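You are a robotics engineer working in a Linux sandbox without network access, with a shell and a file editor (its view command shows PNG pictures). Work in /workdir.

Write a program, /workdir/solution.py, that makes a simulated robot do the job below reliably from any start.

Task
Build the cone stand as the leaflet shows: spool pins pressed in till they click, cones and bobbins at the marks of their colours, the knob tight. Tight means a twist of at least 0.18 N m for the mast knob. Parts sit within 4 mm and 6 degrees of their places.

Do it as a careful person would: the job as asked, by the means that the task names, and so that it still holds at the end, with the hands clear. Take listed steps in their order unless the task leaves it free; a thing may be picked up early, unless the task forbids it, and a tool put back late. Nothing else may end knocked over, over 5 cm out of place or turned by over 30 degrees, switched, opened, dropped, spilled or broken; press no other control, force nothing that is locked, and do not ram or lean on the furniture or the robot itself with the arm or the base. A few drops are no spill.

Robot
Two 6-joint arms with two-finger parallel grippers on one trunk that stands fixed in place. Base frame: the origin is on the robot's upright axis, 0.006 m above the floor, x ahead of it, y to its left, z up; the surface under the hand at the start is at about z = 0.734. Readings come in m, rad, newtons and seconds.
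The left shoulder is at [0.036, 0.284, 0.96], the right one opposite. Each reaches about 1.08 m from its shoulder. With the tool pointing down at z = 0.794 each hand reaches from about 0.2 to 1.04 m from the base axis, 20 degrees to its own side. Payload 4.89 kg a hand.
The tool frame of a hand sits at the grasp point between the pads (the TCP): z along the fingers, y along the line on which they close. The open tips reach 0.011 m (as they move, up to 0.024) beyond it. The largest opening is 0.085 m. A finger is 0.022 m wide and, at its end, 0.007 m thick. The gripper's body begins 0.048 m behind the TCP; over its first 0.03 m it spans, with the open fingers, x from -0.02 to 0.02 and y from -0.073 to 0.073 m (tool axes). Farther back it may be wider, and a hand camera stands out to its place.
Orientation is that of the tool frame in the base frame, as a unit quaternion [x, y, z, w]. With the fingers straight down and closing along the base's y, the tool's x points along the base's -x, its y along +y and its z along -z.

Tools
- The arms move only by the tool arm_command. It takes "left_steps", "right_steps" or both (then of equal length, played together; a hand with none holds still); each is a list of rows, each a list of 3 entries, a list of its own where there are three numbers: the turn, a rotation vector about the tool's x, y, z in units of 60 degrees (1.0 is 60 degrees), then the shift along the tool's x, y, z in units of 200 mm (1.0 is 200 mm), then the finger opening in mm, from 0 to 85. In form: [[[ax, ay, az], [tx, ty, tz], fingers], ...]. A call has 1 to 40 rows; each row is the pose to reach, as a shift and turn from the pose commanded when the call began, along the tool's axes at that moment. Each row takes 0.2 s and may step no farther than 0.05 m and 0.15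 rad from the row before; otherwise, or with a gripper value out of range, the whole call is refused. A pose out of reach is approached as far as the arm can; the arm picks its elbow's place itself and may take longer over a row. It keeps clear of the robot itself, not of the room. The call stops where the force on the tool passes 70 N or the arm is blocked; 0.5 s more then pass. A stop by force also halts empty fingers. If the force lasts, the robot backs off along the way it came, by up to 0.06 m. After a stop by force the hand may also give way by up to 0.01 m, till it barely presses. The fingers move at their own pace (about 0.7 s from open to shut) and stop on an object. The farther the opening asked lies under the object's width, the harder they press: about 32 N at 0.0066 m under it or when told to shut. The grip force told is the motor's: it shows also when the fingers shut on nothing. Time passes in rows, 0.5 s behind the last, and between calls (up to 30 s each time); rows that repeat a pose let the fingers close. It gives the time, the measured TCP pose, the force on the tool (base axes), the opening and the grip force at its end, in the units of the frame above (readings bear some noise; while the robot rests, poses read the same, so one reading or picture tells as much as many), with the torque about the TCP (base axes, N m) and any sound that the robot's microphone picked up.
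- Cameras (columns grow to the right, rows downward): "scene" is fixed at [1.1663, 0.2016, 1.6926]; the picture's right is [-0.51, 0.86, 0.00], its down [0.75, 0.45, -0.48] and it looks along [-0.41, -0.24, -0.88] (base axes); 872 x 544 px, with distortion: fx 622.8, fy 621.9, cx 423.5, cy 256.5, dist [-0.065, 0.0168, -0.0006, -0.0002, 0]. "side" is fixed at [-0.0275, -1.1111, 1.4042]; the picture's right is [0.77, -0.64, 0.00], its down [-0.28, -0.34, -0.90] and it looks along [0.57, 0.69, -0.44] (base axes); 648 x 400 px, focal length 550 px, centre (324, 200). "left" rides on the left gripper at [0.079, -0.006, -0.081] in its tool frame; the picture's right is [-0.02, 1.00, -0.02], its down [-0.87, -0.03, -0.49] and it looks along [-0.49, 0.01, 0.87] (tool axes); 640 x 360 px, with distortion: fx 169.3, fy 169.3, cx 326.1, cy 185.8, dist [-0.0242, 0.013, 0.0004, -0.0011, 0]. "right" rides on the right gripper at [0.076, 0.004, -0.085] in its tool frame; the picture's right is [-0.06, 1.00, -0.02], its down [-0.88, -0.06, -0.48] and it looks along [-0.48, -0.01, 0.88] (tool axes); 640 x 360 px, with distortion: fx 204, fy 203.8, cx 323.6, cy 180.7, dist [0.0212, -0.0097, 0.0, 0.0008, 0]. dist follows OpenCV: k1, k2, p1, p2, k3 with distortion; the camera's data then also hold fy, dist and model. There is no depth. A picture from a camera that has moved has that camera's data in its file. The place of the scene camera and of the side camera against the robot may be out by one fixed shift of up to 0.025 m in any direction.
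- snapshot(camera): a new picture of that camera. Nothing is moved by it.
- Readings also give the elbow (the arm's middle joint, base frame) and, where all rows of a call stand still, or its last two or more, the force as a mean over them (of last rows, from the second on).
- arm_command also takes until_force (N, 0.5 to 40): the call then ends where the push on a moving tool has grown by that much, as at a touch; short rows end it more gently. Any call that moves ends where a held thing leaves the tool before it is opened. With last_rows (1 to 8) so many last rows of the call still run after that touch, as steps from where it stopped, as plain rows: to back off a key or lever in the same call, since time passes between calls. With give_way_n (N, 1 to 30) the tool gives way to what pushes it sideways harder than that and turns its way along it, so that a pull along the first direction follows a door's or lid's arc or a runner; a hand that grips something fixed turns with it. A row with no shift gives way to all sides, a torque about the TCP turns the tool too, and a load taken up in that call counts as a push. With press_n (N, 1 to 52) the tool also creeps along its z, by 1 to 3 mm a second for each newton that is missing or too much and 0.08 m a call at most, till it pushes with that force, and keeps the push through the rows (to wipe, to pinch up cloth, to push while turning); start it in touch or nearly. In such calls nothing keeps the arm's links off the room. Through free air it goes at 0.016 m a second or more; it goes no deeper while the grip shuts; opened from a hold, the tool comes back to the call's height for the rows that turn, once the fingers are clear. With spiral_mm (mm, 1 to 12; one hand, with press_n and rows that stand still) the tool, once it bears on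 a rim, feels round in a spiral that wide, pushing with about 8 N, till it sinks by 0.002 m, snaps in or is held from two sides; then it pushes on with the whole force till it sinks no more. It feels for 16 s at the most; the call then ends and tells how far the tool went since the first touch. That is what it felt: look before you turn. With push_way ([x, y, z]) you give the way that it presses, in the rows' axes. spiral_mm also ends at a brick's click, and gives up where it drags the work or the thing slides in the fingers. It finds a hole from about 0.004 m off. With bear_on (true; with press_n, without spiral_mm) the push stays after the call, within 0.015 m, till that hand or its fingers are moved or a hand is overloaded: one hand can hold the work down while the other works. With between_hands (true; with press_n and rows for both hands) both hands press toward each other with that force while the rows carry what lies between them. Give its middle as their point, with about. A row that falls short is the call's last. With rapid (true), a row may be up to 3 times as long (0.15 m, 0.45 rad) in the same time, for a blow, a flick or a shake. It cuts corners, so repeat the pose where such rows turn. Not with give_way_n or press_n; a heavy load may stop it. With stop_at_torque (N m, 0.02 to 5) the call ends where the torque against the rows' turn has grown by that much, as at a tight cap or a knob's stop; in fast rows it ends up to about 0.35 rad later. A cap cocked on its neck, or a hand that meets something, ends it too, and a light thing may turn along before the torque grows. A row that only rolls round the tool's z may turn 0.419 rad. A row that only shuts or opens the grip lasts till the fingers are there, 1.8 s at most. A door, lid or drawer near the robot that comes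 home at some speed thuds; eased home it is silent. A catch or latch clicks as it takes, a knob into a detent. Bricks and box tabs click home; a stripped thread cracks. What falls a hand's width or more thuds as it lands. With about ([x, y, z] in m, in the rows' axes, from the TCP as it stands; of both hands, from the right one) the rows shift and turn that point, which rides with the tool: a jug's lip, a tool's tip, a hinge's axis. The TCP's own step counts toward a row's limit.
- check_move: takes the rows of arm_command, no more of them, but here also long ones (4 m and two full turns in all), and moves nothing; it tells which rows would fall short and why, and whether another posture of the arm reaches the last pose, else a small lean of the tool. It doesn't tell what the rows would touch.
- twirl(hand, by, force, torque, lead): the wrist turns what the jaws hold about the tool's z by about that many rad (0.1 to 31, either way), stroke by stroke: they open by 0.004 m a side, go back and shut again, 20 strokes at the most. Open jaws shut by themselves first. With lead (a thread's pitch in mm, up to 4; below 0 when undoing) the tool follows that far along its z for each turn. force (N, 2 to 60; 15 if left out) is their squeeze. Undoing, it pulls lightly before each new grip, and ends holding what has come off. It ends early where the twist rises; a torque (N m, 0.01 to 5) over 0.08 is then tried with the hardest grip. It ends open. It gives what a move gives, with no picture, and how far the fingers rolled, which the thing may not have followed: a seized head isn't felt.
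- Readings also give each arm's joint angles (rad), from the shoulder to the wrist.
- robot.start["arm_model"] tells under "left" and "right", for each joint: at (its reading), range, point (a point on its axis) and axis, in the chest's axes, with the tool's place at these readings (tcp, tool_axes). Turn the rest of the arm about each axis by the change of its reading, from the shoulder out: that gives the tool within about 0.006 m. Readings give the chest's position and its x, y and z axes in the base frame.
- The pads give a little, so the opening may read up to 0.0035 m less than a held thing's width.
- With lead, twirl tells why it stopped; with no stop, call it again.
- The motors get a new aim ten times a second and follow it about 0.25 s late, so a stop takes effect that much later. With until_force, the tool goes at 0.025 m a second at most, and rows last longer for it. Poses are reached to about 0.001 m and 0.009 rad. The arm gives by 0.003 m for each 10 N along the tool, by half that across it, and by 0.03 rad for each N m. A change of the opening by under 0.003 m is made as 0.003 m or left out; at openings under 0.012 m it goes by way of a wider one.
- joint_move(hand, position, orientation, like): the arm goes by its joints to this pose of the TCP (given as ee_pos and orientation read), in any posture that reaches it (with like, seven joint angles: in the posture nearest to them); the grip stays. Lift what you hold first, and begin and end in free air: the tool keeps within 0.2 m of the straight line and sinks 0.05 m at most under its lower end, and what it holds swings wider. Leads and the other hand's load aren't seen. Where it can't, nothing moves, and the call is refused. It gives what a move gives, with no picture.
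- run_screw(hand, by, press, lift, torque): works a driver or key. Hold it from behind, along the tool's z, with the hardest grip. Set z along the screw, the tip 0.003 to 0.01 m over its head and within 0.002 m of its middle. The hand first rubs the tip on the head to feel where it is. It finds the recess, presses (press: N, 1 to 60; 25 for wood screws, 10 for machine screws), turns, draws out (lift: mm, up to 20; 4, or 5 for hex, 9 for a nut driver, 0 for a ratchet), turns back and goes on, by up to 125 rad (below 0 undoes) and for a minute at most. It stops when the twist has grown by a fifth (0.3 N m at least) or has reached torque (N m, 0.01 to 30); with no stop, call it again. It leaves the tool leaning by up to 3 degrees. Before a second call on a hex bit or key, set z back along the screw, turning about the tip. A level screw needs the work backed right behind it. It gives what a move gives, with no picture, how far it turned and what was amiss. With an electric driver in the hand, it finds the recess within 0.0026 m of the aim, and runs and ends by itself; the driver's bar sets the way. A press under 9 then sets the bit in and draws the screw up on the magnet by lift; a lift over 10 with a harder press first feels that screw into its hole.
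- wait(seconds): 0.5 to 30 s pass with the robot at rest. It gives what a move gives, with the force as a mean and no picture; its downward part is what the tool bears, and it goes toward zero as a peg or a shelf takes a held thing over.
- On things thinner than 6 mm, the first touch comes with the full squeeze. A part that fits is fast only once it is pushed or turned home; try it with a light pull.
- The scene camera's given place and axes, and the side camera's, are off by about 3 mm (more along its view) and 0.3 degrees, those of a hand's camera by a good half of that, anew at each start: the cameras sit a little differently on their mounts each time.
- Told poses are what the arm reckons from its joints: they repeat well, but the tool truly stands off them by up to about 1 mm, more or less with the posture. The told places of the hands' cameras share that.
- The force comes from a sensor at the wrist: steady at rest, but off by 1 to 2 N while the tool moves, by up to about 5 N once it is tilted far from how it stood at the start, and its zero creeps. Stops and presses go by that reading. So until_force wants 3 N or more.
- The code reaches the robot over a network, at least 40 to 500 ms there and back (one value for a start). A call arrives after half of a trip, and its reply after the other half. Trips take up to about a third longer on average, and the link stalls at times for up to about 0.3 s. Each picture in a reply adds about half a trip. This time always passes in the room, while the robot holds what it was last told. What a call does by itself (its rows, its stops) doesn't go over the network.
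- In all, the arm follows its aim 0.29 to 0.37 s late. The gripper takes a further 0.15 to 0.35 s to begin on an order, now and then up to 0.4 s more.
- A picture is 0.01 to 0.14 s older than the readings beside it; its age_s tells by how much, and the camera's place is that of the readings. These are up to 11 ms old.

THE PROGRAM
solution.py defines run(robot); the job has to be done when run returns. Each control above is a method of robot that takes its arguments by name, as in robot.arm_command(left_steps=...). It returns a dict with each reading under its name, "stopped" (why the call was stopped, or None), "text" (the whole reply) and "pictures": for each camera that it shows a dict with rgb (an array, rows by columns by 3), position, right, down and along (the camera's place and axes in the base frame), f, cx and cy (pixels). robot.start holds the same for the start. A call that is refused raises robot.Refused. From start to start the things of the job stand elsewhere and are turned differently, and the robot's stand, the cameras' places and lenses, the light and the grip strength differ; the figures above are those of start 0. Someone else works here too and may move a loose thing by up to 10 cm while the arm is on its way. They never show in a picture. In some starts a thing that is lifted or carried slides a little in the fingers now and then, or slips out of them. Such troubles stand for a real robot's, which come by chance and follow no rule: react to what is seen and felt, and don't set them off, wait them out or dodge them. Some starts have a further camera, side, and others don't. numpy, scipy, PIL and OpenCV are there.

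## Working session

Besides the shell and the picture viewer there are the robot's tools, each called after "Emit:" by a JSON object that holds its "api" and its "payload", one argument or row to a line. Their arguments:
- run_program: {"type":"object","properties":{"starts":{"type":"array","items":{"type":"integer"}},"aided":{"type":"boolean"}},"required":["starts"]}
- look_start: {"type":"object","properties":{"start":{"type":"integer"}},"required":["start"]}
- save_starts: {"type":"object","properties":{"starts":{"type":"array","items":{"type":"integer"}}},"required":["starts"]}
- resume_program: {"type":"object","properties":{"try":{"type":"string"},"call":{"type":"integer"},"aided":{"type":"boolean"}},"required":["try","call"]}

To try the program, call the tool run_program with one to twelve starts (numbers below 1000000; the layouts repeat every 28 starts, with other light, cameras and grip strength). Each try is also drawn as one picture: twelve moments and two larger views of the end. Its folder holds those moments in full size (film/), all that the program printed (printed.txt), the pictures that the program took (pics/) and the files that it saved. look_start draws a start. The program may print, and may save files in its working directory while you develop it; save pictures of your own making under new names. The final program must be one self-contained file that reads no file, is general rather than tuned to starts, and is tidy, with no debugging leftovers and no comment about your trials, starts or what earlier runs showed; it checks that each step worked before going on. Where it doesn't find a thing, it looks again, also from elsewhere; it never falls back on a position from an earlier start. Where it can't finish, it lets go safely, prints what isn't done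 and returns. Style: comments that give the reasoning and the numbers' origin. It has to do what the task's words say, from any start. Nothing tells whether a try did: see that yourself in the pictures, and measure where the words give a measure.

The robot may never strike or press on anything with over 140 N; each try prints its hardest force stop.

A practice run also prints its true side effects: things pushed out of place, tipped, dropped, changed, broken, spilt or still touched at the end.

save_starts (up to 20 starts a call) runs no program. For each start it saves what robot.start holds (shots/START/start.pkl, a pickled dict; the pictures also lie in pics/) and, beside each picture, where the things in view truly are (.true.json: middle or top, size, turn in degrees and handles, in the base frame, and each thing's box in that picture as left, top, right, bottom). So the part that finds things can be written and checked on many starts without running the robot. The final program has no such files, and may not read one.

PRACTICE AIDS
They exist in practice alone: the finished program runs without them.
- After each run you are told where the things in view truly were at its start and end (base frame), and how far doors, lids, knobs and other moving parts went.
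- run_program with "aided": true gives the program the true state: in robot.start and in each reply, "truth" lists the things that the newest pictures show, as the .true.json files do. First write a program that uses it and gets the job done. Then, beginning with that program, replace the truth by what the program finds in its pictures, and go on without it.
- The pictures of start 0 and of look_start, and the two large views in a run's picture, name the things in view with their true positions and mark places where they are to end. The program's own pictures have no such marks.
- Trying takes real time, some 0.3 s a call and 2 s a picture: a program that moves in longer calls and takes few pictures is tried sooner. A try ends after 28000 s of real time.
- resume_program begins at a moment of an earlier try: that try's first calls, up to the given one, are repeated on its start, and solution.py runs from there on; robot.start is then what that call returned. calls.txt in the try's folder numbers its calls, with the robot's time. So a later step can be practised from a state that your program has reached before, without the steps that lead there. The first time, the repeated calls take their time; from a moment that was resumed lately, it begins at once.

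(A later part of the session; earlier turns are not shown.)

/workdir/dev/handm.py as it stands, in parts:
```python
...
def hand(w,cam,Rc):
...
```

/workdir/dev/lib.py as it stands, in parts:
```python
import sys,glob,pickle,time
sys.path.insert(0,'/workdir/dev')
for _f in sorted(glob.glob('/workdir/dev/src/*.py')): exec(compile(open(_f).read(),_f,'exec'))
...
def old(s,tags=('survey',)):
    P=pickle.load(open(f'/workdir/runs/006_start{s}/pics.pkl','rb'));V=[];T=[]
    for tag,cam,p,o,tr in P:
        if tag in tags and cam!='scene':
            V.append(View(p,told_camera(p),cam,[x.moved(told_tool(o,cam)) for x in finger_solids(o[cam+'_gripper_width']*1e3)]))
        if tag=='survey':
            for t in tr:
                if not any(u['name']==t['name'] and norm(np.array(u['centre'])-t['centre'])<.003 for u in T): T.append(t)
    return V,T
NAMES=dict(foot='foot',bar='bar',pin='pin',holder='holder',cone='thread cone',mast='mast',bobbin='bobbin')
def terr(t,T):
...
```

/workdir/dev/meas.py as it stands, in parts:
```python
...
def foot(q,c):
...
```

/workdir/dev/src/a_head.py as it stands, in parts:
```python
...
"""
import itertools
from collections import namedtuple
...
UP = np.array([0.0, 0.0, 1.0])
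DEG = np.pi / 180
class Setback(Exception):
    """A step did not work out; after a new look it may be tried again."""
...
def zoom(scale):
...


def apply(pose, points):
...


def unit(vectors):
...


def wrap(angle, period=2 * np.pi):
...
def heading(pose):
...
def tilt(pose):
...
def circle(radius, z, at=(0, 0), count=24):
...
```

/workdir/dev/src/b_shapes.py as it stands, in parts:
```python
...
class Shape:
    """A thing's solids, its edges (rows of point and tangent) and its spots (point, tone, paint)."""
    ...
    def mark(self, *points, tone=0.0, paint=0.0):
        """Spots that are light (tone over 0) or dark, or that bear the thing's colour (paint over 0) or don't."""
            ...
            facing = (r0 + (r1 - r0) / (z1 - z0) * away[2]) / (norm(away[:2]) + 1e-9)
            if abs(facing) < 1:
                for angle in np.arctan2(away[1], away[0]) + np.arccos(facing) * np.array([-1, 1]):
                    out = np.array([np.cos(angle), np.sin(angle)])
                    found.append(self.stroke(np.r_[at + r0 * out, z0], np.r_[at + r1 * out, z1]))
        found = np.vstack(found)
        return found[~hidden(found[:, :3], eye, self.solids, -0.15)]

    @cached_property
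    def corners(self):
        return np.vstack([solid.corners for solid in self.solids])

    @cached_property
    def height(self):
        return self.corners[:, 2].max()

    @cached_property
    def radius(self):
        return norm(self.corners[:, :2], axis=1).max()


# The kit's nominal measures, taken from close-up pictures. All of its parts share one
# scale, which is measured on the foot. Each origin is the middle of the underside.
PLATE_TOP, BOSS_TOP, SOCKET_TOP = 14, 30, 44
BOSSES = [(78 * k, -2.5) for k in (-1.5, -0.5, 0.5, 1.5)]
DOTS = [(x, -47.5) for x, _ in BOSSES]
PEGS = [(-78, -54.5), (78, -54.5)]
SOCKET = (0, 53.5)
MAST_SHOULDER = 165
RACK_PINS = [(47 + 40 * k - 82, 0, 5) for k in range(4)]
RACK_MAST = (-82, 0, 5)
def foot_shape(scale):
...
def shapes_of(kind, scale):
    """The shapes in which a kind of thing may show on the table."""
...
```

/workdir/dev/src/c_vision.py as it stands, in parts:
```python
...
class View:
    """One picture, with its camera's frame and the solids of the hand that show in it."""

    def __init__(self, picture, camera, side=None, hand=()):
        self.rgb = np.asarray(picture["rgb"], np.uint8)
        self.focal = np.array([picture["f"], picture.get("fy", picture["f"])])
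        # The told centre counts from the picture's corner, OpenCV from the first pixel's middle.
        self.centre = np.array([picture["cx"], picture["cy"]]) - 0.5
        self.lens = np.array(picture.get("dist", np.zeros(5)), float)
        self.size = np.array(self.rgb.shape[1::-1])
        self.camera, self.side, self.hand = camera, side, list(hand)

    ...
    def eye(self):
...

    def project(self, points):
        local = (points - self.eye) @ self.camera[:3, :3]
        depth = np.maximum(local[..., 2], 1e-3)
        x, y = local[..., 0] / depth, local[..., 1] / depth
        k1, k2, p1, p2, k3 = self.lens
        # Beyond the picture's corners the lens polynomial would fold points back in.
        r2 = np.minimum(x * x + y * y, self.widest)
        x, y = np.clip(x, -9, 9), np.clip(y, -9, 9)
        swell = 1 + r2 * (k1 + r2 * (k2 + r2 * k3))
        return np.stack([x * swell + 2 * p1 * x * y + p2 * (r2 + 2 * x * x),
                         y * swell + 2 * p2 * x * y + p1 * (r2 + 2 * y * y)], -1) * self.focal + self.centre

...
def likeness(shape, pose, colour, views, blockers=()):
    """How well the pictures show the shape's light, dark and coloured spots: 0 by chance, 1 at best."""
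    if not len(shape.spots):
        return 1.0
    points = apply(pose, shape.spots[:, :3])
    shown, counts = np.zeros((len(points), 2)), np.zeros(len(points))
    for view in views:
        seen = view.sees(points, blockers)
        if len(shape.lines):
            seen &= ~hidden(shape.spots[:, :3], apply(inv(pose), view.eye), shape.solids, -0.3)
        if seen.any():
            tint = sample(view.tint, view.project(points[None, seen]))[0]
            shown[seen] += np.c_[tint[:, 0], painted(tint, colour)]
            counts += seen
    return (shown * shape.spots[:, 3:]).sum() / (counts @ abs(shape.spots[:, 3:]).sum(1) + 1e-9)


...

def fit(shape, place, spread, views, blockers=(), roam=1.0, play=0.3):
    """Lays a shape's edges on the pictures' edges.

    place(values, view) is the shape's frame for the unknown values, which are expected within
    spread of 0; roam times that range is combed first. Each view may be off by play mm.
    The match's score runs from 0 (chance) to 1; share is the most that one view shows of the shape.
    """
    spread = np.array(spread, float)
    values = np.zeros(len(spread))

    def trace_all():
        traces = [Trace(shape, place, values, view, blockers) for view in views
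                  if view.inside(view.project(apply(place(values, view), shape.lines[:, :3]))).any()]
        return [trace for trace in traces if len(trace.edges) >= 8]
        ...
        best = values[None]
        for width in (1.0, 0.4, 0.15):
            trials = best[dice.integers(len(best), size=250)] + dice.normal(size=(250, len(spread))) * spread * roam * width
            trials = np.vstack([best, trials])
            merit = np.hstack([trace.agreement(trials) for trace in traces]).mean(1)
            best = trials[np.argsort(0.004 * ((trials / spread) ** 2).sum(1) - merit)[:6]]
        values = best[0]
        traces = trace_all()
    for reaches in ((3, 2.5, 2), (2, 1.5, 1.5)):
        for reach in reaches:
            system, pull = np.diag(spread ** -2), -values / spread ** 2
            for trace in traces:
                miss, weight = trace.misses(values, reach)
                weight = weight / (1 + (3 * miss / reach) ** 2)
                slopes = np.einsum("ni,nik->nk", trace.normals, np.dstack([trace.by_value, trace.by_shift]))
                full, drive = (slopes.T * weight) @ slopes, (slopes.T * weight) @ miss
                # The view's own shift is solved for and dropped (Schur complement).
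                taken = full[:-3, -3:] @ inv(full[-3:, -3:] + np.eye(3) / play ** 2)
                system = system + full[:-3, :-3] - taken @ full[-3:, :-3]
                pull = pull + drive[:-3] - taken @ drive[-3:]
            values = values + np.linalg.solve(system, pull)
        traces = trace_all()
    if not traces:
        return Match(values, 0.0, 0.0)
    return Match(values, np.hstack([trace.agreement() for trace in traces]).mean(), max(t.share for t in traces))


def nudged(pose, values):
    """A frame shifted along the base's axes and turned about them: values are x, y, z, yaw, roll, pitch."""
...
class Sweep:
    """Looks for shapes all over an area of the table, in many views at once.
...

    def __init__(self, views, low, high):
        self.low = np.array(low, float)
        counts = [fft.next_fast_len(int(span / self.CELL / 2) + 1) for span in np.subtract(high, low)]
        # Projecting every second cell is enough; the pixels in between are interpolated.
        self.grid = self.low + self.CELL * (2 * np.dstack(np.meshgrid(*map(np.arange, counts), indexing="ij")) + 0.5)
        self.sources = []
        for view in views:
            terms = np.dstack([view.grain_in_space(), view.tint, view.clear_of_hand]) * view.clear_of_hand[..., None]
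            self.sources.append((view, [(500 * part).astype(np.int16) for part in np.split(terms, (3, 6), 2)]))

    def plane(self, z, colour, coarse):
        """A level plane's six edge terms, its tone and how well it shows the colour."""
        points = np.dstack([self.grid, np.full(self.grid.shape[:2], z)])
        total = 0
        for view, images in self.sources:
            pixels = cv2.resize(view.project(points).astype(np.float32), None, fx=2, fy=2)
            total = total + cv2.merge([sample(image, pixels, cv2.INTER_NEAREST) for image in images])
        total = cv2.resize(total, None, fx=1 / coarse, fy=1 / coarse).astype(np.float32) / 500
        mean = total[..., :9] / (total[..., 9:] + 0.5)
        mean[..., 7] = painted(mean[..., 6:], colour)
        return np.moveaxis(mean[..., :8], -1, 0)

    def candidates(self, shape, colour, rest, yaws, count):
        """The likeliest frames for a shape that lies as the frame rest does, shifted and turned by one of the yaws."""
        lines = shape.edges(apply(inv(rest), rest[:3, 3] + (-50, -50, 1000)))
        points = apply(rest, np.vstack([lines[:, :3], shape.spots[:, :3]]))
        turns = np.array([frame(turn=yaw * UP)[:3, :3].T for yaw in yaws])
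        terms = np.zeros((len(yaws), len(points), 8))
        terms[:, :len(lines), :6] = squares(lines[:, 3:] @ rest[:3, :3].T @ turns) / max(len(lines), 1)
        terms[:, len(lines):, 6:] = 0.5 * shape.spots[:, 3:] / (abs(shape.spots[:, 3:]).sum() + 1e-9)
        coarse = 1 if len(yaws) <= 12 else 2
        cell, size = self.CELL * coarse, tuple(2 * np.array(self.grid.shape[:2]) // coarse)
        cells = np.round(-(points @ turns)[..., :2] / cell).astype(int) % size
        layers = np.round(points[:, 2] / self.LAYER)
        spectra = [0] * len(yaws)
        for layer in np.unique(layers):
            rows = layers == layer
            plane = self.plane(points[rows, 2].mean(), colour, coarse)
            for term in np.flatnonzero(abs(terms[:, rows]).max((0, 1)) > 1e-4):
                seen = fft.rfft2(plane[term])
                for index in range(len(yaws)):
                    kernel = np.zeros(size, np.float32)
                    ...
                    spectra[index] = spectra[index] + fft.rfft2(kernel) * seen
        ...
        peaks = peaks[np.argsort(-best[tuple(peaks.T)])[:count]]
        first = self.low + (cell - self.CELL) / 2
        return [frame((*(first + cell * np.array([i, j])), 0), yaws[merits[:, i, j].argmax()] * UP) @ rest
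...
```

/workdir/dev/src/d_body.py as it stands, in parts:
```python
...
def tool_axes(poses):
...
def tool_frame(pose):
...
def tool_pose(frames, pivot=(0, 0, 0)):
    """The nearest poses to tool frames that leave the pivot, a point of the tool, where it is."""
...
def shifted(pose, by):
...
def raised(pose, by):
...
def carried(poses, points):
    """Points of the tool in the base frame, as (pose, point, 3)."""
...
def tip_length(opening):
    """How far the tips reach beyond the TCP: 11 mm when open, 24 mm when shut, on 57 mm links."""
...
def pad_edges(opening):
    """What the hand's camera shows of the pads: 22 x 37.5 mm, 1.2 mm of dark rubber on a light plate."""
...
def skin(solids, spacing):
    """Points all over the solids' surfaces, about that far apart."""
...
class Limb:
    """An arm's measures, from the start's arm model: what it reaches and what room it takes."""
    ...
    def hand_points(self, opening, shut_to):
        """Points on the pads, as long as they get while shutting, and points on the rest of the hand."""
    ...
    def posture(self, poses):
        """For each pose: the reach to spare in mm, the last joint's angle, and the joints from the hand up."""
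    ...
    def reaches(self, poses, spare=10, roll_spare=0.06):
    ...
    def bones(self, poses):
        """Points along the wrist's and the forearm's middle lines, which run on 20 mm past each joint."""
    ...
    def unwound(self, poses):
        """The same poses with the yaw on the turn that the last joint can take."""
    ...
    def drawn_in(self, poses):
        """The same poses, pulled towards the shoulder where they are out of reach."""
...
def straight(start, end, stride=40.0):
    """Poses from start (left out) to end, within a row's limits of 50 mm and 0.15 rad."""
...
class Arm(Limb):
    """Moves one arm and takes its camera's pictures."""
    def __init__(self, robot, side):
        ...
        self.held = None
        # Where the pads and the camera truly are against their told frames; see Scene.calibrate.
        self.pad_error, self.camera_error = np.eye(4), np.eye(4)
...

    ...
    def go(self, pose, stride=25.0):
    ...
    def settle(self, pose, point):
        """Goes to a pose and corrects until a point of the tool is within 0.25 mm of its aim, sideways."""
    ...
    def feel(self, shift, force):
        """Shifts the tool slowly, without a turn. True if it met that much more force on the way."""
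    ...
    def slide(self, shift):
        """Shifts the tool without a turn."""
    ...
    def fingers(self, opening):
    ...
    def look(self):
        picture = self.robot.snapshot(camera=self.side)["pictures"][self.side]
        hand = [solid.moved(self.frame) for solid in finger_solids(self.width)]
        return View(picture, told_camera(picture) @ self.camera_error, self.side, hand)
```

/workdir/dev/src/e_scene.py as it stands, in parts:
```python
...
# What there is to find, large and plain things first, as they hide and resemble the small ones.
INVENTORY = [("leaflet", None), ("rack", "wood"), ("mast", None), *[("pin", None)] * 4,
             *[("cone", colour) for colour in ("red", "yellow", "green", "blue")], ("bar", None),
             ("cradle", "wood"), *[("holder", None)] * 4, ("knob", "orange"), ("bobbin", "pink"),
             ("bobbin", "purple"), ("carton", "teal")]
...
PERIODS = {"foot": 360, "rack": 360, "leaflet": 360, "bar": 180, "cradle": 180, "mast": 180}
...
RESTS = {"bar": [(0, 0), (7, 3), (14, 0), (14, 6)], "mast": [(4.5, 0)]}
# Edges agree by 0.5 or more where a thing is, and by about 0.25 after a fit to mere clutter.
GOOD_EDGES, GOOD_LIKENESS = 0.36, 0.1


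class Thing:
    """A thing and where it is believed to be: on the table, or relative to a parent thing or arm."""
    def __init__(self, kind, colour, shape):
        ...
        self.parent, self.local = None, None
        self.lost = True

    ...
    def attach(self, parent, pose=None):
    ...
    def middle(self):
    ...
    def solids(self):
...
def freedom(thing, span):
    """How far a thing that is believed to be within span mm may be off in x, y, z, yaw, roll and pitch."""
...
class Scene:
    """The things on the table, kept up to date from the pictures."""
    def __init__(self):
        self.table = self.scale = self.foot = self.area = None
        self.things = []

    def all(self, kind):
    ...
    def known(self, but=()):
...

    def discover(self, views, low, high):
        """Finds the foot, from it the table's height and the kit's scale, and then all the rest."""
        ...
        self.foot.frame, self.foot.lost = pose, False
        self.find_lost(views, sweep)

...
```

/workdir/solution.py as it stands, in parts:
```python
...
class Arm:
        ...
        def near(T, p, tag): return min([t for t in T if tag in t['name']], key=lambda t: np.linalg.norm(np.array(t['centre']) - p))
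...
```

```bash
cd /workdir && python - <<'E'
p='dev/src/c_vision.py';s=open(p).read()
s=s.replace('''    """One picture, with its camera's frame and the solids of the hand that show in it."""

    def __init__(self, picture, camera, side=None, hand=()):''','''    """One picture, with its camera's frame, its arm's side and tool frame, and the hand's solids."""

    def __init__(self, picture, camera, side=None, hand=(), tool=None):''').replace("self.camera, self.side, self.hand = camera, side, list(hand)","self.camera, self.side, self.hand, self.tool = camera, side, list(hand), tool")
s=s.replace("share is the most that one view shows of the shape.","its share adds up how much of the shape each view shows.").replace("max(t.share for t in traces)","sum(t.share for t in traces)")
s=s.replace('''    if not len(shape.spots):
        return 1.0''','''    if not len(shape.spots):
        return 0.25''').replace("0 by chance, 1 at best.\"\"\"","0 by chance, 1 at best.\n\n    A shape without spots gets a value that neither passes nor fails it.\n    \"\"\"")
a=s.index('    def __init__(self, views, low, high):');b=s.index('        self.sources = []')
s=s[:a]+'    def __init__(self, views):\n'+s[b:]
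s=s.replace('''    def plane(self, z, colour, coarse):''','''    def plane(self, grid, z, colour, coarse):''').replace("np.dstack([self.grid, np.full(self.grid.shape[:2], z)])","np.dstack([grid, np.full(grid.shape[:2], z)])")
s=s.replace('''    def candidates(self, shape, colour, rest, yaws, count):
        """The likeliest frames for a shape that lies as the frame rest does, shifted and turned by one of the yaws."""
''','''    def candidates(self, area, shape, colour, rest, yaws, count):
        """The likeliest frames in an area (low and high corner) for a shape that lies as the frame rest does."""
        counts = [fft.next_fast_len(int(span / self.CELL / 2) + 1) for span in area[1] - area[0]]
        # Projecting every second cell is enough; the pixels in between are interpolated.
        grid = area[0] + self.CELL * (2 * np.dstack(np.meshgrid(*map(np.arange, counts), indexing="ij")) + 0.5)
''').replace("2 * np.array(self.grid.shape[:2]) // coarse","2 * np.array(counts) // coarse").replace("self.plane(points[rows","self.plane(grid, points[rows").replace("first = self.low +","first = area[0] +")
open(p,'w').write(s)
p='dev/src/d_body.py';s=open(p).read()
s=s.replace("self.side, hand)","self.side, hand, self.frame)");open(p,'w').write(s)
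p='dev/src/b_shapes.py';s=open(p).read()
s=s.replace('''    @cached_property
    def height(self):''','''    @cached_property
    def surface(self):
        return skin(self.solids, 4)

    @cached_property
    def height(self):''');open(p,'w').write(s)
p='dev/src/e_scene.py';s=open(p).read()
s=s.replace('''# Edges agree by 0.5 or more where a thing is, and by about 0.25 after a fit to mere clutter.
GOOD_EDGES, GOOD_LIKENESS = 0.36, 0.1
''','''# All of the table that the arms can get at, and a strip behind it for what they might bump into.
WORK_AREA = np.array([(450.0, -800.0), (1200.0, 760.0)])
BACKDROP = np.array([(0.0, 0.0), (180.0, 0.0)])
# A sighting's merit is over 0.55 where a thing truly is, and about 0.3 after a fit to mere clutter.
FOUND, GONE = 0.46, 0.33

Sighting = namedtuple("Sighting", "merit share frame")
''')
s=s[:s.index('    def discover(')]+'''    def sight(self, thing, views, span, pose=None, shape=None):
        """Fits a thing to the views within span (mm, or all six freedoms) of a pose, by default its own."""
        pose, shape = thing.frame if pose is None else pose, shape or thing.shape
        blockers = self.blockers(thing)
        if not len(shape.lines):
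            return Sighting(likeness(shape, pose, thing.colour, views, blockers), len(views), pose)
        spread = freedom(thing, span) if np.isscalar(span) else span
        match = fit(shape, lambda values, _: nudged(pose, values), spread, views, blockers,
                    play=self.play if len(views) > 1 else 0.05)
        refined = nudged(pose, match.values)
        alike = likeness(shape, refined, thing.colour, views, blockers)
        # The spots add a little to the edges' score, but without any likeness the edges count for nothing.
        return Sighting((match.score + 0.4 * min(alike, 0.5)) * np.clip(alike / 0.12, 0, 1), match.share, refined)

    def discover(self, views):
        """Finds the foot, from it the table's height and the kit's scale, and then all the rest."""
        sweep, nominal, found = Sweep(views), foot_shape(1), []
        # The task gives the table at 734 mm, give or take 10, and sizes that differ by some percent.
        for scale, z in itertools.product((0.96, 1.04), (732, 744)):
            for pose in sweep.candidates(WORK_AREA, foot_shape(scale), None, frame(z * UP), np.arange(90) * 4 * DEG, 3):
                match = fit(nominal, lambda values, _: nudged(pose, values[:4]) @ zoom(scale + values[4]),
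                            (3, 3, 5, 0.03, 0.025), views, play=self.play)
                found.append((match.score * min(match.share / 2, 1), nudged(pose, match.values[:4]), scale + match.values[4]))
        score, pose, self.scale = max(found, key=lambda entry: entry[0])
        if score < GONE:
            raise Setback("the foot is not to be seen")
        self.table = pose[2, 3]
        self.things = [Thing(kind, colour, shapes_of(kind, self.scale)[0]) for kind, colour in INVENTORY]
        self.foot = self.things[0]
        self.foot.frame, self.foot.lost = pose, False
        self.find_lost(views, sweep, everywhere=True)

    def find_lost(self, views, sweep, everywhere):
        """Gives each lost thing the best place in these views that no known thing takes up."""
        guesses = {}
        for thing in [thing for thing in self.things if thing.lost]:
            area = self.area_for(thing, everywhere)
            sort = thing.kind, thing.colour, area.tobytes()
            if sort not in guesses:
                guesses[sort] = self.guesses(thing, views, sweep, area)
            for shape, pose, parent in guesses[sort]:
                # A place that a thing found meanwhile has taken is hidden by that thing.
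                if self.sight(thing, views, 0.1, pose, shape).share > 0.6:
                    thing.shape, thing.lost = shape, False
                    thing.attach(parent, pose)
                    break

    def area_for(self, thing, everywhere):
        rack, = self.all("rack")
        if thing.local is None and thing.kind == "mast" and not rack.lost:
            return apply(rack.frame, self.scale * np.array(RACK_MAST))[:2] + np.array([[-70.0], [70.0]])
        if thing.local is None or everywhere:
            return WORK_AREA + BACKDROP * (thing.kind in ("leaflet", "carton"))
        # A co-worker moves things by up to 100 mm.
        return thing.middle[:2] + (130 + thing.shape.radius) * np.array([[-1], [1]])

    def guesses(self, thing, views, sweep, area):
        """Places (shape, frame, parent) at which the views show such a thing, the best first."""
        rack, = self.all("rack")
        blockers, rated = self.blockers(thing), []
        if thing.kind == "pin":
            # Bright steel hardly shows from afar, so at first the rack's holes are taken to be filled.
            for slot in [] if rack.lost else RACK_PINS:
                pose = rack.frame @ frame(self.scale * np.array(slot))
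                if thing.local is None or self.sight(thing, views, 0.7, pose).merit > GONE:
                    rated.append((1, thing.shape, pose, rack))
        for shape, (lift, pitch) in itertools.product(shapes_of(thing.kind, self.scale), RESTS.get(thing.kind, [(0, 0)])):
            # The leaflet faces the robot. A step of yaw moves a thing's far end by 7 mm.
            half = 45 if thing.kind == "leaflet" else 180 if pitch else PERIODS.get(thing.kind, 1) / 2
            yaws = np.arange(-half * DEG, half * DEG, min(7 / shape.radius, 0.3))
            rest = frame((self.table + lift) * UP, (0, pitch * DEG, 0))
            for pose in sweep.candidates(area, shape, thing.colour, rest, yaws, 12):
                if likeness(shape, pose, thing.colour, views, blockers) > 0.06:
                    seen = self.sight(thing, views, 3, pose, shape)
                    if seen.merit > FOUND and seen.share > 1:
                        rated.append((seen.merit + 0.03 * min(seen.share, 4), shape, seen.frame, None))
        return [entry[1:] for entry in sorted(rated, key=lambda entry: -entry[0])]

    def calibrate(self, arms, views):
        """Finds how each camera truly sits, from the foot seen all round and from the pads in the pictures.

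        The told places are off by some 2 mm, more than the fits of the kit allow.
        """
        def place(values, view):
            own = values[5:].reshape(2, 9)[[arm.side for arm in arms].index(view.side)]
            error = view.camera @ inv(frame(own[:3], own[3:6])) @ inv(view.camera)
            return error @ frame(own[6:]) @ nudged(self.foot.frame, values[:4]) @ zoom(self.scale + values[4])

        # The foot's pose and scale; then for each arm the camera's shift and turn and the arm's own error.
        spread = (3, 3, 3, 0.01, 0.01) + (1.7, 1.7, 2.2, 0.003, 0.003, 0.003, 0.4, 0.4, 0.4) * 2
        values = fit(foot_shape(1), place, spread, views, self.blockers(self.foot), roam=0.4, rounds=4).values
        self.foot.frame = nudged(self.foot.frame, values[:4])
        for arm, own in zip(arms, values[5:].reshape(2, 9)):
            arm.camera_error = frame(own[:3], own[3:6])
            its_views = [view for view in views if view.side == arm.side]
            for view in its_views:
                view.camera = view.camera @ arm.camera_error
            pads = fit(pad_edges(arm.width), lambda shift, view: view.tool @ frame(shift), (1.5, 1.5, 1.5),
                       [view.without_hand() for view in its_views], play=0.1)
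            arm.pad_error = frame(pads.values)
        scale, self.scale, self.table, self.play = self.scale, self.scale + values[4], self.table + values[2], 0.4
        for thing in self.things:
            thing.shape = shapes_of(thing.kind, self.scale)[shapes_of(thing.kind, scale).index(thing.shape)]
        for thing in self.known([self.foot]):
            if thing.parent:
                thing.local[:3, 3] *= self.scale / scale
            else:
                thing.frame = self.sight(thing, views, 2, frame(values[2] * UP) @ thing.frame).frame

    def refresh(self, view):
        """Follows the loose things in a picture. Those that should be in plain view, and aren't, are lost."""
        missed = []
        for thing in self.known():
            if thing.parent or thing.kind == "carton" or norm(thing.middle - view.eye) > 420:
                continue
            seen = self.sight(thing, [view], 1)
            if seen.share > 0.25 and seen.merit < FOUND + 0.12:
                seen = max(seen, self.sight(thing, [view], 4), key=lambda sighting: sighting.merit)
            if seen.merit > FOUND and seen.share > (0.25 if thing.kind in ("foot", "rack") else 0.6):
                thing.frame = seen.frame
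            elif seen.merit < GONE and seen.share > 0.6:
                missed.append(thing)
        return missed

    def colours_of_marks(self, views, places, radius, colours):
        """Which of the colours each of the foot's marks bears."""
        shapes = [Shape(self.scale).mark(circle(radius, PLATE_TOP, at), paint=1) for at in places]
        table = [[likeness(shape, self.foot.frame, colour, views, self.blockers(self.foot)) for colour in colours]
                 for shape in shapes]
        return [colours[index] for index in linear_sum_assignment(np.array(table), maximize=True)[1]]


'''
s=s.replace('INVENTORY = [("leaflet"','INVENTORY = [("foot", None), ("leaflet"').replace("self.table = self.scale = self.foot = self.area = None\n        self.things = []","self.table = self.scale = self.foot = None\n        self.things = []\n        # How many mm the views may disagree by, until the cameras are calibrated.\n        self.play = 1.5")
open(p,'w').write(s)
p='dev/src/c_vision.py';s=open(p).read()
s=s.replace("roam=1.0, play=0.3):","roam=1.0, play=0.3, rounds=1):").replace("for reaches in ((3, 2.5, 2), (2, 1.5, 1.5)):","for reaches in [(5, 4, 3)] * (rounds - 1) + [(3, 2.5, 2), (2, 1.5, 1.5)]:")
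s=s.replace('''    def project(self, points):''','''    def without_hand(self):
        """The same view with nothing taken to be hidden by the fingers."""
        view = copy.copy(self)
        view.hand = []
        return view

    def project(self, points):''')
open(p,'w').write(s)
p='dev/src/a_head.py';s=open(p).read();s=s.replace("import itertools","import copy\nimport itertools");open(p,'w').write(s)
E
cat > dev/src/f_plan.py <<'E'
# ---------------------------------------------------------------- grips and paths

BLOCKED = 100.0


class Relief:
    """Height maps of all that stands on the table, widened by several margins.

    Hands come and go straight up and down, so whatever is above the map is clear all the way.
    """

    CELL = 2
    LOW, SIZE = np.array([100, -1100]), (700, 1100)

    def __init__(self, scene, meant=()):
        """The things that are meant to be close to the hand count only with the tightest margin."""
        self.table = scene.table
        standing = [thing for thing in scene.things if thing.local is not None and not isinstance(thing.parent, Arm)]
        others = self.tops([thing for thing in standing if thing not in meant])
        every = np.maximum(others, self.tops([thing for thing in standing if thing in meant]))
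        self.maps = [self.widened(every, 4), self.widened(others, 10), self.widened(others, 20)]
        coarse = every.reshape(self.SIZE[0] // 5, 5, -1, 5).max((1, 3))
        self.arm_maps = [self.domed(coarse, Limb.GIRTH + margin) for margin in (8, 30)]

    def tops(self, things):
        heights = np.full(self.SIZE, self.table, np.float32)
        for solid in [solid for thing in things for solid in thing.solids]:
            low, high = (np.clip(self.cells(extreme), 0, self.SIZE)
                         for extreme in (solid.corners.min(0), solid.corners.max(0) + self.CELL))
            window = np.s_[low[0]:high[0], low[1]:high[1]]
            places = self.LOW + self.CELL * np.moveaxis(np.mgrid[window], 0, -1)
            slope = solid.planes[:, 2] + 1e-9
            crossing = -(places @ solid.planes[:, :2].T + solid.planes[:, 3]) / slope
            top, bottom = crossing[..., slope > 0].min(-1), crossing[..., slope < 0].max(-1)
            heights[window] = np.maximum(heights[window], np.where(top >= bottom, top, 0))
        return heights

    def widened(self, heights, margin):
        size = 2 * margin // self.CELL + 1
        return cv2.dilate(heights, cv2.getStructuringElement(cv2.MORPH_ELLIPSE, (size, size)))

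    def domed(self, heights, radius):
        """How low the middle of a ball may come."""
        steps = 5 * self.CELL * np.arange(-9, 10)
        room = radius ** 2 - steps[:, None] ** 2 - steps ** 2
        return ndimage.grey_dilation(heights, footprint=room > 0, structure=np.sqrt(np.maximum(room, 0)))

    def cells(self, points):
        return ((points[..., :2] - self.LOW) / self.CELL + 0.5).astype(int)

    def room(self, points, maps):
        """For each map and each row of points, by how much the lowest point clears the map."""
        i, j = np.moveaxis(self.cells(points) // (self.SIZE[0] // len(maps[0])), -1, 0)
        index = np.ravel_multi_index((i, j), maps[0].shape, mode="clip")
        return np.array([(points[..., 2] - heights.ravel()[index]).min(-1) for heights in maps]).T

    def arm_cost(self, arm, poses):
        return (self.room(arm.bones(poses), self.arm_maps) < 0) @ (BLOCKED, 0.6)

    def grip_cost(self, arm, poses, grip):
        """The pads may come within a millimetre of what is under them; the rest of the hand wants more room."""
        pads, rest = (self.room(carried(poses, points), self.maps) for points in arm.hand_points(grip.opening, round(grip.width)))
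        return ((pads < (0.8, -8, -16)) | (rest < (3, 9, 18))) @ (BLOCKED, 1.2, 0.3) + self.arm_cost(arm, poses)

    def travel_cost(self, arm, poses):
        opening = round(arm.width if arm.held else arm.opening)
        load = [apply(arm.held.local, arm.held.shape.surface)] if arm.held else []
        points = carried(poses, np.vstack([*arm.hand_points(opening, opening), *load]))
        # A co-worker may have put a cone in the way, so it is worth a little to stay above their height.
        low = points[..., 2].min(1) < self.table + 125
        return (self.room(points, self.maps) < (3, 10, 20)) @ (BLOCKED, 4, 1) + self.arm_cost(arm, poses) + 0.1 * low


def route(relief, arm, goal):
    """The poses that take a hand up, across and down to a goal, at the lowest height that is well clear."""
    start, options = arm.pose, []
    for height in np.arange(max(start[2], goal[2]), max(start[2], goal[2], 1150) + 1, 30):
        corners = [start, raised(start, height - start[2]), raised(goal, height - goal[2]), goal]
        legs = [arm.drawn_in(straight(a, b, 30 if index != 1 else 12)) for index, (a, b) in enumerate(zip(corners, corners[1:]))]
        costs = [relief.travel_cost(arm, leg) for leg in legs]
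        # Straight above its ends the way is as clear as they are.
        for cost, leg, end in zip(costs[::2], legs[::2], (start, goal)):
            cost[norm(leg[:, :2] - end[:2], axis=1) < 1] = 0
        options.append((np.concatenate(costs).sum() + height / 300, corners))
        if np.concatenate(costs).sum() == 0:
            break
    cost, corners = min(options, key=lambda option: option[0])
    if cost > BLOCKED:
        raise Setback(f"there is no clear way for the {arm.side} hand")
    poses = []
    for a, b in zip(corners, corners[1:]):
        if abs(b - a).max() > 0.01:
            # The arm follows 0.3 s late; a pause at each corner keeps it from cutting across.
            poses += [*straight(a, b, 34), b]
    return arm.drawn_in(np.array(poses or [goal]))


Grip = namedtuple("Grip", "frame width opening cost")
# For each kind: the heights of the pads' lowest corner on the part, the best first; the largest
# lean in degrees; and where along or round the part the pads may sit, as (shift, turn in degrees).
GRIP_CHOICES = {
    "bobbin": ((2,), 36, [(0, 0)]),
    "knob": ((2,), 36, [(0, 0)]),
    "pin": ((45, 35, 54), 60, [(0, 0)]),
    "holder": ((13, 8, 19), 48, [(0, 0)]),
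    "cone": ((62, 70, 52), 48, [(0, 0)]),
    "mast": ((125, 105, 140), 60, [(0, 0), (0, 90)]),
    "bar": ((2, 4.5), 42, [(shift, 0) for shift in (0, -30, 30, -58, 58, -80, 80, -100, 100)]),
}
# The part's axis crosses the pads this far behind their tips.
PAD_DEPTH = 10


@lru_cache(maxsize=None)
def grips_of(kind, scale):
    """The ways to hold a part, each with the tool's frame in the part's."""
    heights, largest, sites = GRIP_CHOICES[kind]
    surface, grips = shapes_of(kind, scale)[0].surface, []
    for (rank, height), lean, (shift, turn) in itertools.product(enumerate(heights), range(-largest, largest + 1, 6), sites):
        z = height * scale + 11 * abs(np.sin(lean * DEG)) + PAD_DEPTH * np.cos(lean * DEG)
        tips = tool_frame(np.array([shift * scale, 0, z, turn * DEG, lean * DEG])) @ frame(PAD_DEPTH * UP)
        x, y, z = apply(inv(tips), surface).T
        width = 2 * abs(y[(abs(x) < 11) & (z < 0) & (z > -37)]).max()
        # Upright and central grips are the surest. A lean that lowers the camera also spoils its view.
        cost = 3 * (lean / largest) ** 2 + max(lean, 0) / 100 + 0.15 * rank + abs(shift) / 40
        grips.append(Grip(tips @ frame(-tip_length(width) * UP), width, 2 * round(width / 2) + 14, cost))
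    return grips


def stations(relief, arm, kind, grips, place, rise):
    """For each grip, the cost and the hand's pose of the best way to hold a part at a place and rise above it."""
    spins = np.array([frame(turn=spin * DEG * UP) for spin in range(0, 360, PERIODS.get(kind, 15))])
    costs, best = np.full(len(grips), 2 * BLOCKED), np.zeros((len(grips), 5))
    for index, grip in enumerate(grips):
        frames = place @ spins @ grip.frame
        poses = arm.unwound(tool_pose(frames[abs(frames[:, 2, 1]) < 0.2], (tip_length(grip.width) - PAD_DEPTH) * UP))
        poses = poses[arm.reaches(poses) & arm.reaches(raised(poses, rise))]
        if len(poses):
            spare, roll, _ = arm.posture(raised(poses, rise))
            cost = relief.grip_cost(arm, poses, grip) + np.maximum(30 - spare, 0) / 40 + 0.05 * abs(roll)
            costs[index], best[index] = cost.min(), poses[cost.argmin()]
    return costs, best


def vantage(relief, arm, target, yaw, lean, distance):
    """A clear pose within reach from which the camera looks at a target past the finger tips."""
    pose = np.r_[target, yaw, lean]
    sight = np.array([-np.sin(16 * DEG), 0, np.cos(16 * DEG)])
    pose[:3] -= tool_axes(pose) @ (arm.mount[:3, 3] + distance * sight)
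    poses = arm.drawn_in(np.array([raised(pose, rise) for rise in range(0, 240, 20)]))
    poses = arm.unwound(poses)
    return poses[np.argmin(np.floor(relief.travel_cost(arm, poses)) + 2 * BLOCKED * ~arm.reaches(poses, 0))]


E
cat > dev/src/g_job.py <<'E'
# ---------------------------------------------------------------- the job

# For each kind, how far above its seat a part first meets what it goes onto or into, and how near
# to the seat it has to get to count as threaded in (the knob then stands on its thread's start).
ENTRIES = {"bobbin": (21, 11), "pin": (16, 11), "holder": (59, 25), "cone": (55, 12), "mast": (30, 14),
           "bar": (25, 5), "knob": (13, 8.5)}
# A hand waits this far above a part or a seat's mouth while it looks.
HOVER = 28


class Seat:
    """Where a part belongs: at an offset on a base thing, or without a base on the table."""

    def __init__(self, kind, base, offset, scale=1.0, colour=None, yaw=0.0):
        self.kind, self.colour, self.base, self.yaw = kind, colour, base, yaw
        self.offset = scale * np.array(offset, float)
        self.depth, self.threaded = scale * np.array(ENTRIES[kind]) if base else (0, 10)
        self.part = None

    def frame(self, rise=0.0):
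        """The part's frame when it is that far short of home."""
        base = self.base.frame if self.base else np.eye(4)
        return frame(apply(base, self.offset + rise * UP), (heading(base) + self.yaw) * UP)

    def takes(self, thing):
        return thing.kind == self.kind and self.colour in (None, thing.colour)


Move = namedtuple("Move", "cost arm part grip pose seat")


class Builder:
    def __init__(self, robot):
        self.arms = [Arm(robot, "left"), Arm(robot, "right")]
        self.scene = Scene()
        self.seats = []
        self.marks = {}

    # ------------------------------------------------------------ getting about and looking

    def travel(self, arm, goal):
        """Takes a hand to a goal. Only one arm is ever out over the table."""
        for mover, aim in [(other, other.rest) for other in self.arms if other is not arm] + [(arm, goal)]:
            if mover is arm or norm(mover.pose[:3] - aim[:3]) > 20:
                if self.scene.things:
                    mover.move(route(Relief(self.scene), mover, aim))
                else:
                    above = raised(mover.pose, max(aim[2] - mover.pose[2], 0))
                    mover.move([*straight(mover.pose, above), *straight(above, aim), aim])

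    def overview(self):
        """Pictures of the whole table from 280 mm up, well above the mast, the tallest thing there."""
        views = []
        for arm, tracks in zip(self.arms, ((400, 110), (-540, -200))):
            for y, row in zip(tracks, ((570, 720, 860), (860, 720, 570))):
                for x in row:
                    arm.opening = arm.opening if arm.held else 85
                    self.travel(arm, arm.drawn_in(np.array([[x, y, 1020.0, 0, 0]]))[0])
                    views.append(arm.look())
        return views

    def look_round(self, arm, target, angles, distance):
        """Pictures of a place from several (yaw, lean) in degrees, reckoned from the arm's own direction."""
        relief, views = Relief(self.scene), []
        bearing = np.arctan2(*(target - arm.shoulder)[1::-1])
        for yaw, lean in angles:
            self.travel(arm, vantage(relief, arm, target, bearing + yaw * DEG, lean * DEG, distance))
            views.append(arm.look())
        return views

    def survey(self):
        scene = self.scene
        views = self.overview()
        scene.discover(views)
        self.find_lost()
        for arm in self.arms:
            views += self.look_round(arm, scene.foot.middle, ((130, -25), (70, 0), (0, 15), (-70, -20), (-130, 0)), 230)
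        scene.calibrate(self.arms, views)
        self.marks = {"bobbin": scene.colours_of_marks(views, PEGS, 12.4, ("pink", "purple")),
                      "cone": scene.colours_of_marks(views, DOTS, 3, ("red", "yellow", "green", "blue"))}

    def nearest_arm(self, point):
        busy = [arm for arm in self.arms if arm.held]
        return busy[0] if busy else min(self.arms, key=lambda arm: norm(point - arm.shoulder) + norm(point - arm.pose[:3]))

    def find_lost(self):
        """Looks for lost things round their last places, then all over the table."""
        scene = self.scene

        def lost():
            return [thing for thing in scene.things if thing.lost and (thing.local is not None or thing.kind in ENTRIES)]

        for thing in lost():
            if thing.lost and thing.local is not None:
                place = np.r_[thing.middle[:2], scene.table]
                views = self.look_round(self.nearest_arm(place), place, ((0, 0), (60, -12), (-60, 8)), 300)
                scene.find_lost(views, Sweep(views), everywhere=False)
        if any(thing.kind in (*ENTRIES, "foot") for thing in lost()):
            views = self.overview()
            scene.find_lost(views, Sweep(views), everywhere=True)
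        for thing in lost():
            if thing.kind in (*ENTRIES, "foot"):
                raise Setback(f"the {thing} is not to be seen")
            # What is only in the way goes on being avoided where it was last seen.
            thing.lost = False

    def glance(self, arm):
        """A picture, with all that it shows brought up to date."""
        view = arm.look()
        missed = [thing for thing in self.scene.refresh(view) if thing.alarms < 2]
        for thing in missed:
            thing.lost, thing.alarms = True, thing.alarms + 1
        return view

    def insist_on_known(self):
        for thing in self.scene.things:
            if thing.lost and thing.local is not None:
                raise Setback(f"the {thing} is not where it was")

    # ------------------------------------------------------------ choosing what to do

    def loose(self):
        seated = [seat.part for seat in self.seats]
        return [thing for thing in self.scene.known(seated) if thing.kind in ENTRIES]

    def hover_over(self, part):
        """A rise that takes the finger tips from any grip to HOVER above the part's top."""
        lowest = min(GRIP_CHOICES[part.kind][0]) * self.scene.scale
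        return part.shape.height - lowest + HOVER

    def pickups(self, part):
        relief, grips = Relief(self.scene, [part]), grips_of(part.kind, self.scene.scale)
        return [stations(relief, arm, part.kind, grips, part.frame, self.hover_over(part)) for arm in self.arms]

    def deliveries(self, seat):
        """As pickups, for a part that is already in its seat, so that the fingers have room to let go."""
        scene = copy.copy(self.scene)
        ghost = Thing(seat.kind, None, shapes_of(seat.kind, scene.scale)[0])
        ghost.frame = seat.frame()
        scene.things = [*scene.things, ghost]
        relief, grips = Relief(scene, [ghost, seat.base]), grips_of(seat.kind, scene.scale)
        return [stations(relief, arm, seat.kind, grips, seat.frame(), seat.depth + HOVER) for arm in self.arms]

    def best_move(self, part, pickups, seat, deliveries):
        grips, moves = grips_of(part.kind, self.scene.scale), []
        for arm, (fetch, poses), (bring, _) in zip(self.arms, pickups, deliveries):
            costs = fetch + bring + [grip.cost for grip in grips]
            moves.append(Move(costs.min(), arm, part, grips[costs.argmin()], poses[costs.argmin()], seat))
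        return min(moves, key=lambda move: move.cost)

    def free_spots(self, part, near):
        """Clear places on the table for a part, within the ground that the kit was laid out on."""
        relief, spots = Relief(self.scene, [part]), []
        gaps = Relief.CELL * ndimage.distance_transform_edt(relief.maps[1] <= self.scene.table + 0.5)
        outline = part.shape.surface[::5]
        yaws = np.arange(0, PERIODS.get(part.kind, 1), 30) * DEG
        for x, y, yaw in itertools.product(*map(np.arange, *self.ground, (25, 25)), yaws):
            gap = gaps[tuple(relief.cells(apply(frame((x, y, 0), yaw * UP), outline)).T)].min()
            if gap > 8 and x - abs(np.cos(yaw)) * part.shape.radius > self.ground[0, 0] - 40:
                spots.append((norm((x, y) - near[:2]) - 3 * min(gap, 60), x, y, yaw))
        chosen = []
        for _, x, y, yaw in sorted(spots):
            if all(norm(spot.offset[:2] - (x, y)) > 60 or spot.yaw != yaw for spot in chosen):
                chosen.append(Seat(part.kind, None, (x, y, self.scene.table), yaw=yaw))
        return chosen[:6]

    def choose(self, seats):
        """The next move towards filling these seats.

        The seat that is hardest to get at comes first, while its neighbours are empty. A part that
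        no one grip serves for is set down where it can be taken anew, also by the other hand.
        """
        deliveries = {seat: self.deliveries(seat) for seat in seats}
        pickups = {part: self.pickups(part) for part in self.loose() if any(seat.takes(part) for seat in seats)}
        effort = [grip.cost for grip in grips_of(seats[0].kind, self.scene.scale)]
        for seat in sorted(seats, key=lambda seat: -min((costs + effort).min() for costs, _ in deliveries[seat])):
            parts = [part for part in pickups if seat.takes(part)]
            moves = [self.best_move(part, pickups[part], seat, deliveries[seat]) for part in parts]
            if min(move.cost for move in moves) > 4 and seat.kind not in ("pin", "mast"):
                between = np.array([self.ground[0, 0] + 80, 0])
                for spot in self.free_spots(parts[0], between):
                    stop = self.deliveries(spot)
                    onward = self.best_move(parts[0], stop, seat, deliveries[seat]).cost + 2
                    first_legs = [self.best_move(part, pickups[part], spot, stop) for part in parts]
                    moves += [move._replace(cost=move.cost + onward) for move in first_legs]
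            best = min(moves, key=lambda move: move.cost)
            if best.cost < BLOCKED:
                return best
        return self.clearing_move([part.middle for part in pickups] + [seat.frame()[:3, 3] for seat in seats])

    def clearing_move(self, places):
        """Takes the loose part that is nearest to one of these places out of the way."""
        def distance(part):
            return min(norm((part.middle - place)[:2]) or np.inf for place in places)

        for part in sorted(self.loose(), key=distance):
            if distance(part) < 130 and part.kind not in ("pin", "mast"):
                pickups = self.pickups(part)
                moves = [self.best_move(part, pickups, spot, self.deliveries(spot)) for spot in self.free_spots(part, part.middle)
                         if min(norm((spot.offset - place)[:2]) for place in places) > 130]
                if moves and min(move.cost for move in moves) < BLOCKED:
                    return min(moves, key=lambda move: move.cost)
        raise Setback("no hand can get at the next part or its place")

    # ------------------------------------------------------------ picking and placing

    def pick(self, move):
        arm, part, grip, planned = move.arm, move.part, move.grip, move.part.frame
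        rise = self.hover_over(part)
        arm.opening = min(arm.opening, grip.opening)
        self.travel(arm, raised(move.pose, rise))
        arm.fingers(grip.opening)
        view = self.glance(arm)
        seen = self.scene.sight(part, [view], 0.3 if part.parent else 1.5)
        part.lost |= seen.merit < GONE and not part.parent
        self.insist_on_known()
        part.frame = seen.frame
        pose = arm.unwound(tool_pose(part.frame @ inv(planned) @ tool_frame(move.pose)))
        arm.settle(raised(pose, rise - HOVER + 10), 20 * UP)
        if arm.feel(pose[:3] - arm.pose[:3], 7):
            # A touch of the tips on the table in the last bit is no harm; they are eased off it.
            short = arm.pose[2] - pose[2]
            arm.slide((1.5 if short < 2 else rise - short) * UP)
            if short >= 2:
                part.lost = True
                raise Setback(f"the fingers met something {short:.0f} mm short of the {part}")
        arm.fingers(0)
        # The pads give, so the opening reads up to 3.5 mm under a held thing's width.
        if not -4 < arm.width - grip.width < 2.5:
            width, part.lost = arm.width, True
            arm.fingers(grip.opening)
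            arm.slide(rise * UP)
            raise Setback(f"the fingers shut to {width:.0f} mm on the {part}, not to {grip.width:.0f}")
        # The pads centre and square the part; along them it stays where it was.
        off = apply(inv(arm.frame), pose[:3]) * (1, 0, 1)
        part.parent, part.local = arm, frame(off, (0, arm.pose[4] - pose[4], 0)) @ inv(grip.frame)
        arm.held, arm.grip = part, grip
        arm.slide(rise * UP)

    def check_grip(self, arm, view):
        """Sees how the held part sits. It can only slide along the pads or swing about the line between them."""
        part, local = arm.held, arm.held.local
        pivot = frame((tip_length(arm.width) - PAD_DEPTH) * UP)

        def slid(values):
            return pivot @ frame(values[:3], (0, values[3], 0)) @ inv(pivot) @ local

        still, loose = (fit(part.shape, lambda values, _: view.tool @ slid(values), spread, [view], self.scene.blockers(part),
                            play=0.05) for spread in ((0.2, 0.3, 0.2, 0.005), (3, 0.3, 5, 0.08)))
        if loose.score > max(still.score + 0.08, GONE):
            part.local = slid(loose.values)
        elif still.score > GONE:
            part.local = slid(still.values)

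    def holding_pose(self, arm, seat):
        """The best pose of the hand with its part in the seat, as the part sits in the fingers now."""
        grip = arm.grip._replace(frame=inv(arm.held.local))
        costs, poses = stations(Relief(self.scene, [seat.base]), arm, seat.kind, [grip], seat.frame(), seat.depth + HOVER)
        if costs[0] >= BLOCKED:
            raise Setback(f"the {arm.held} cannot be brought to its place as it is held")
        return poses[0]

    def place(self, arm, seat):
        part = arm.held
        spin = frame(turn=heading(inv(seat.frame()) @ tool_frame(self.holding_pose(arm, seat)) @ part.local) * UP)

        def aim(rise):
            return arm.unwound(tool_pose(seat.frame(rise) @ spin @ inv(part.local), part.local[:3, 3]))

        # The bar runs from the fingers to the camera and would hide the mast's head, so it waits aside.
        waiting = aim(seat.depth + HOVER)
        if seat.base and part.kind == "bar":
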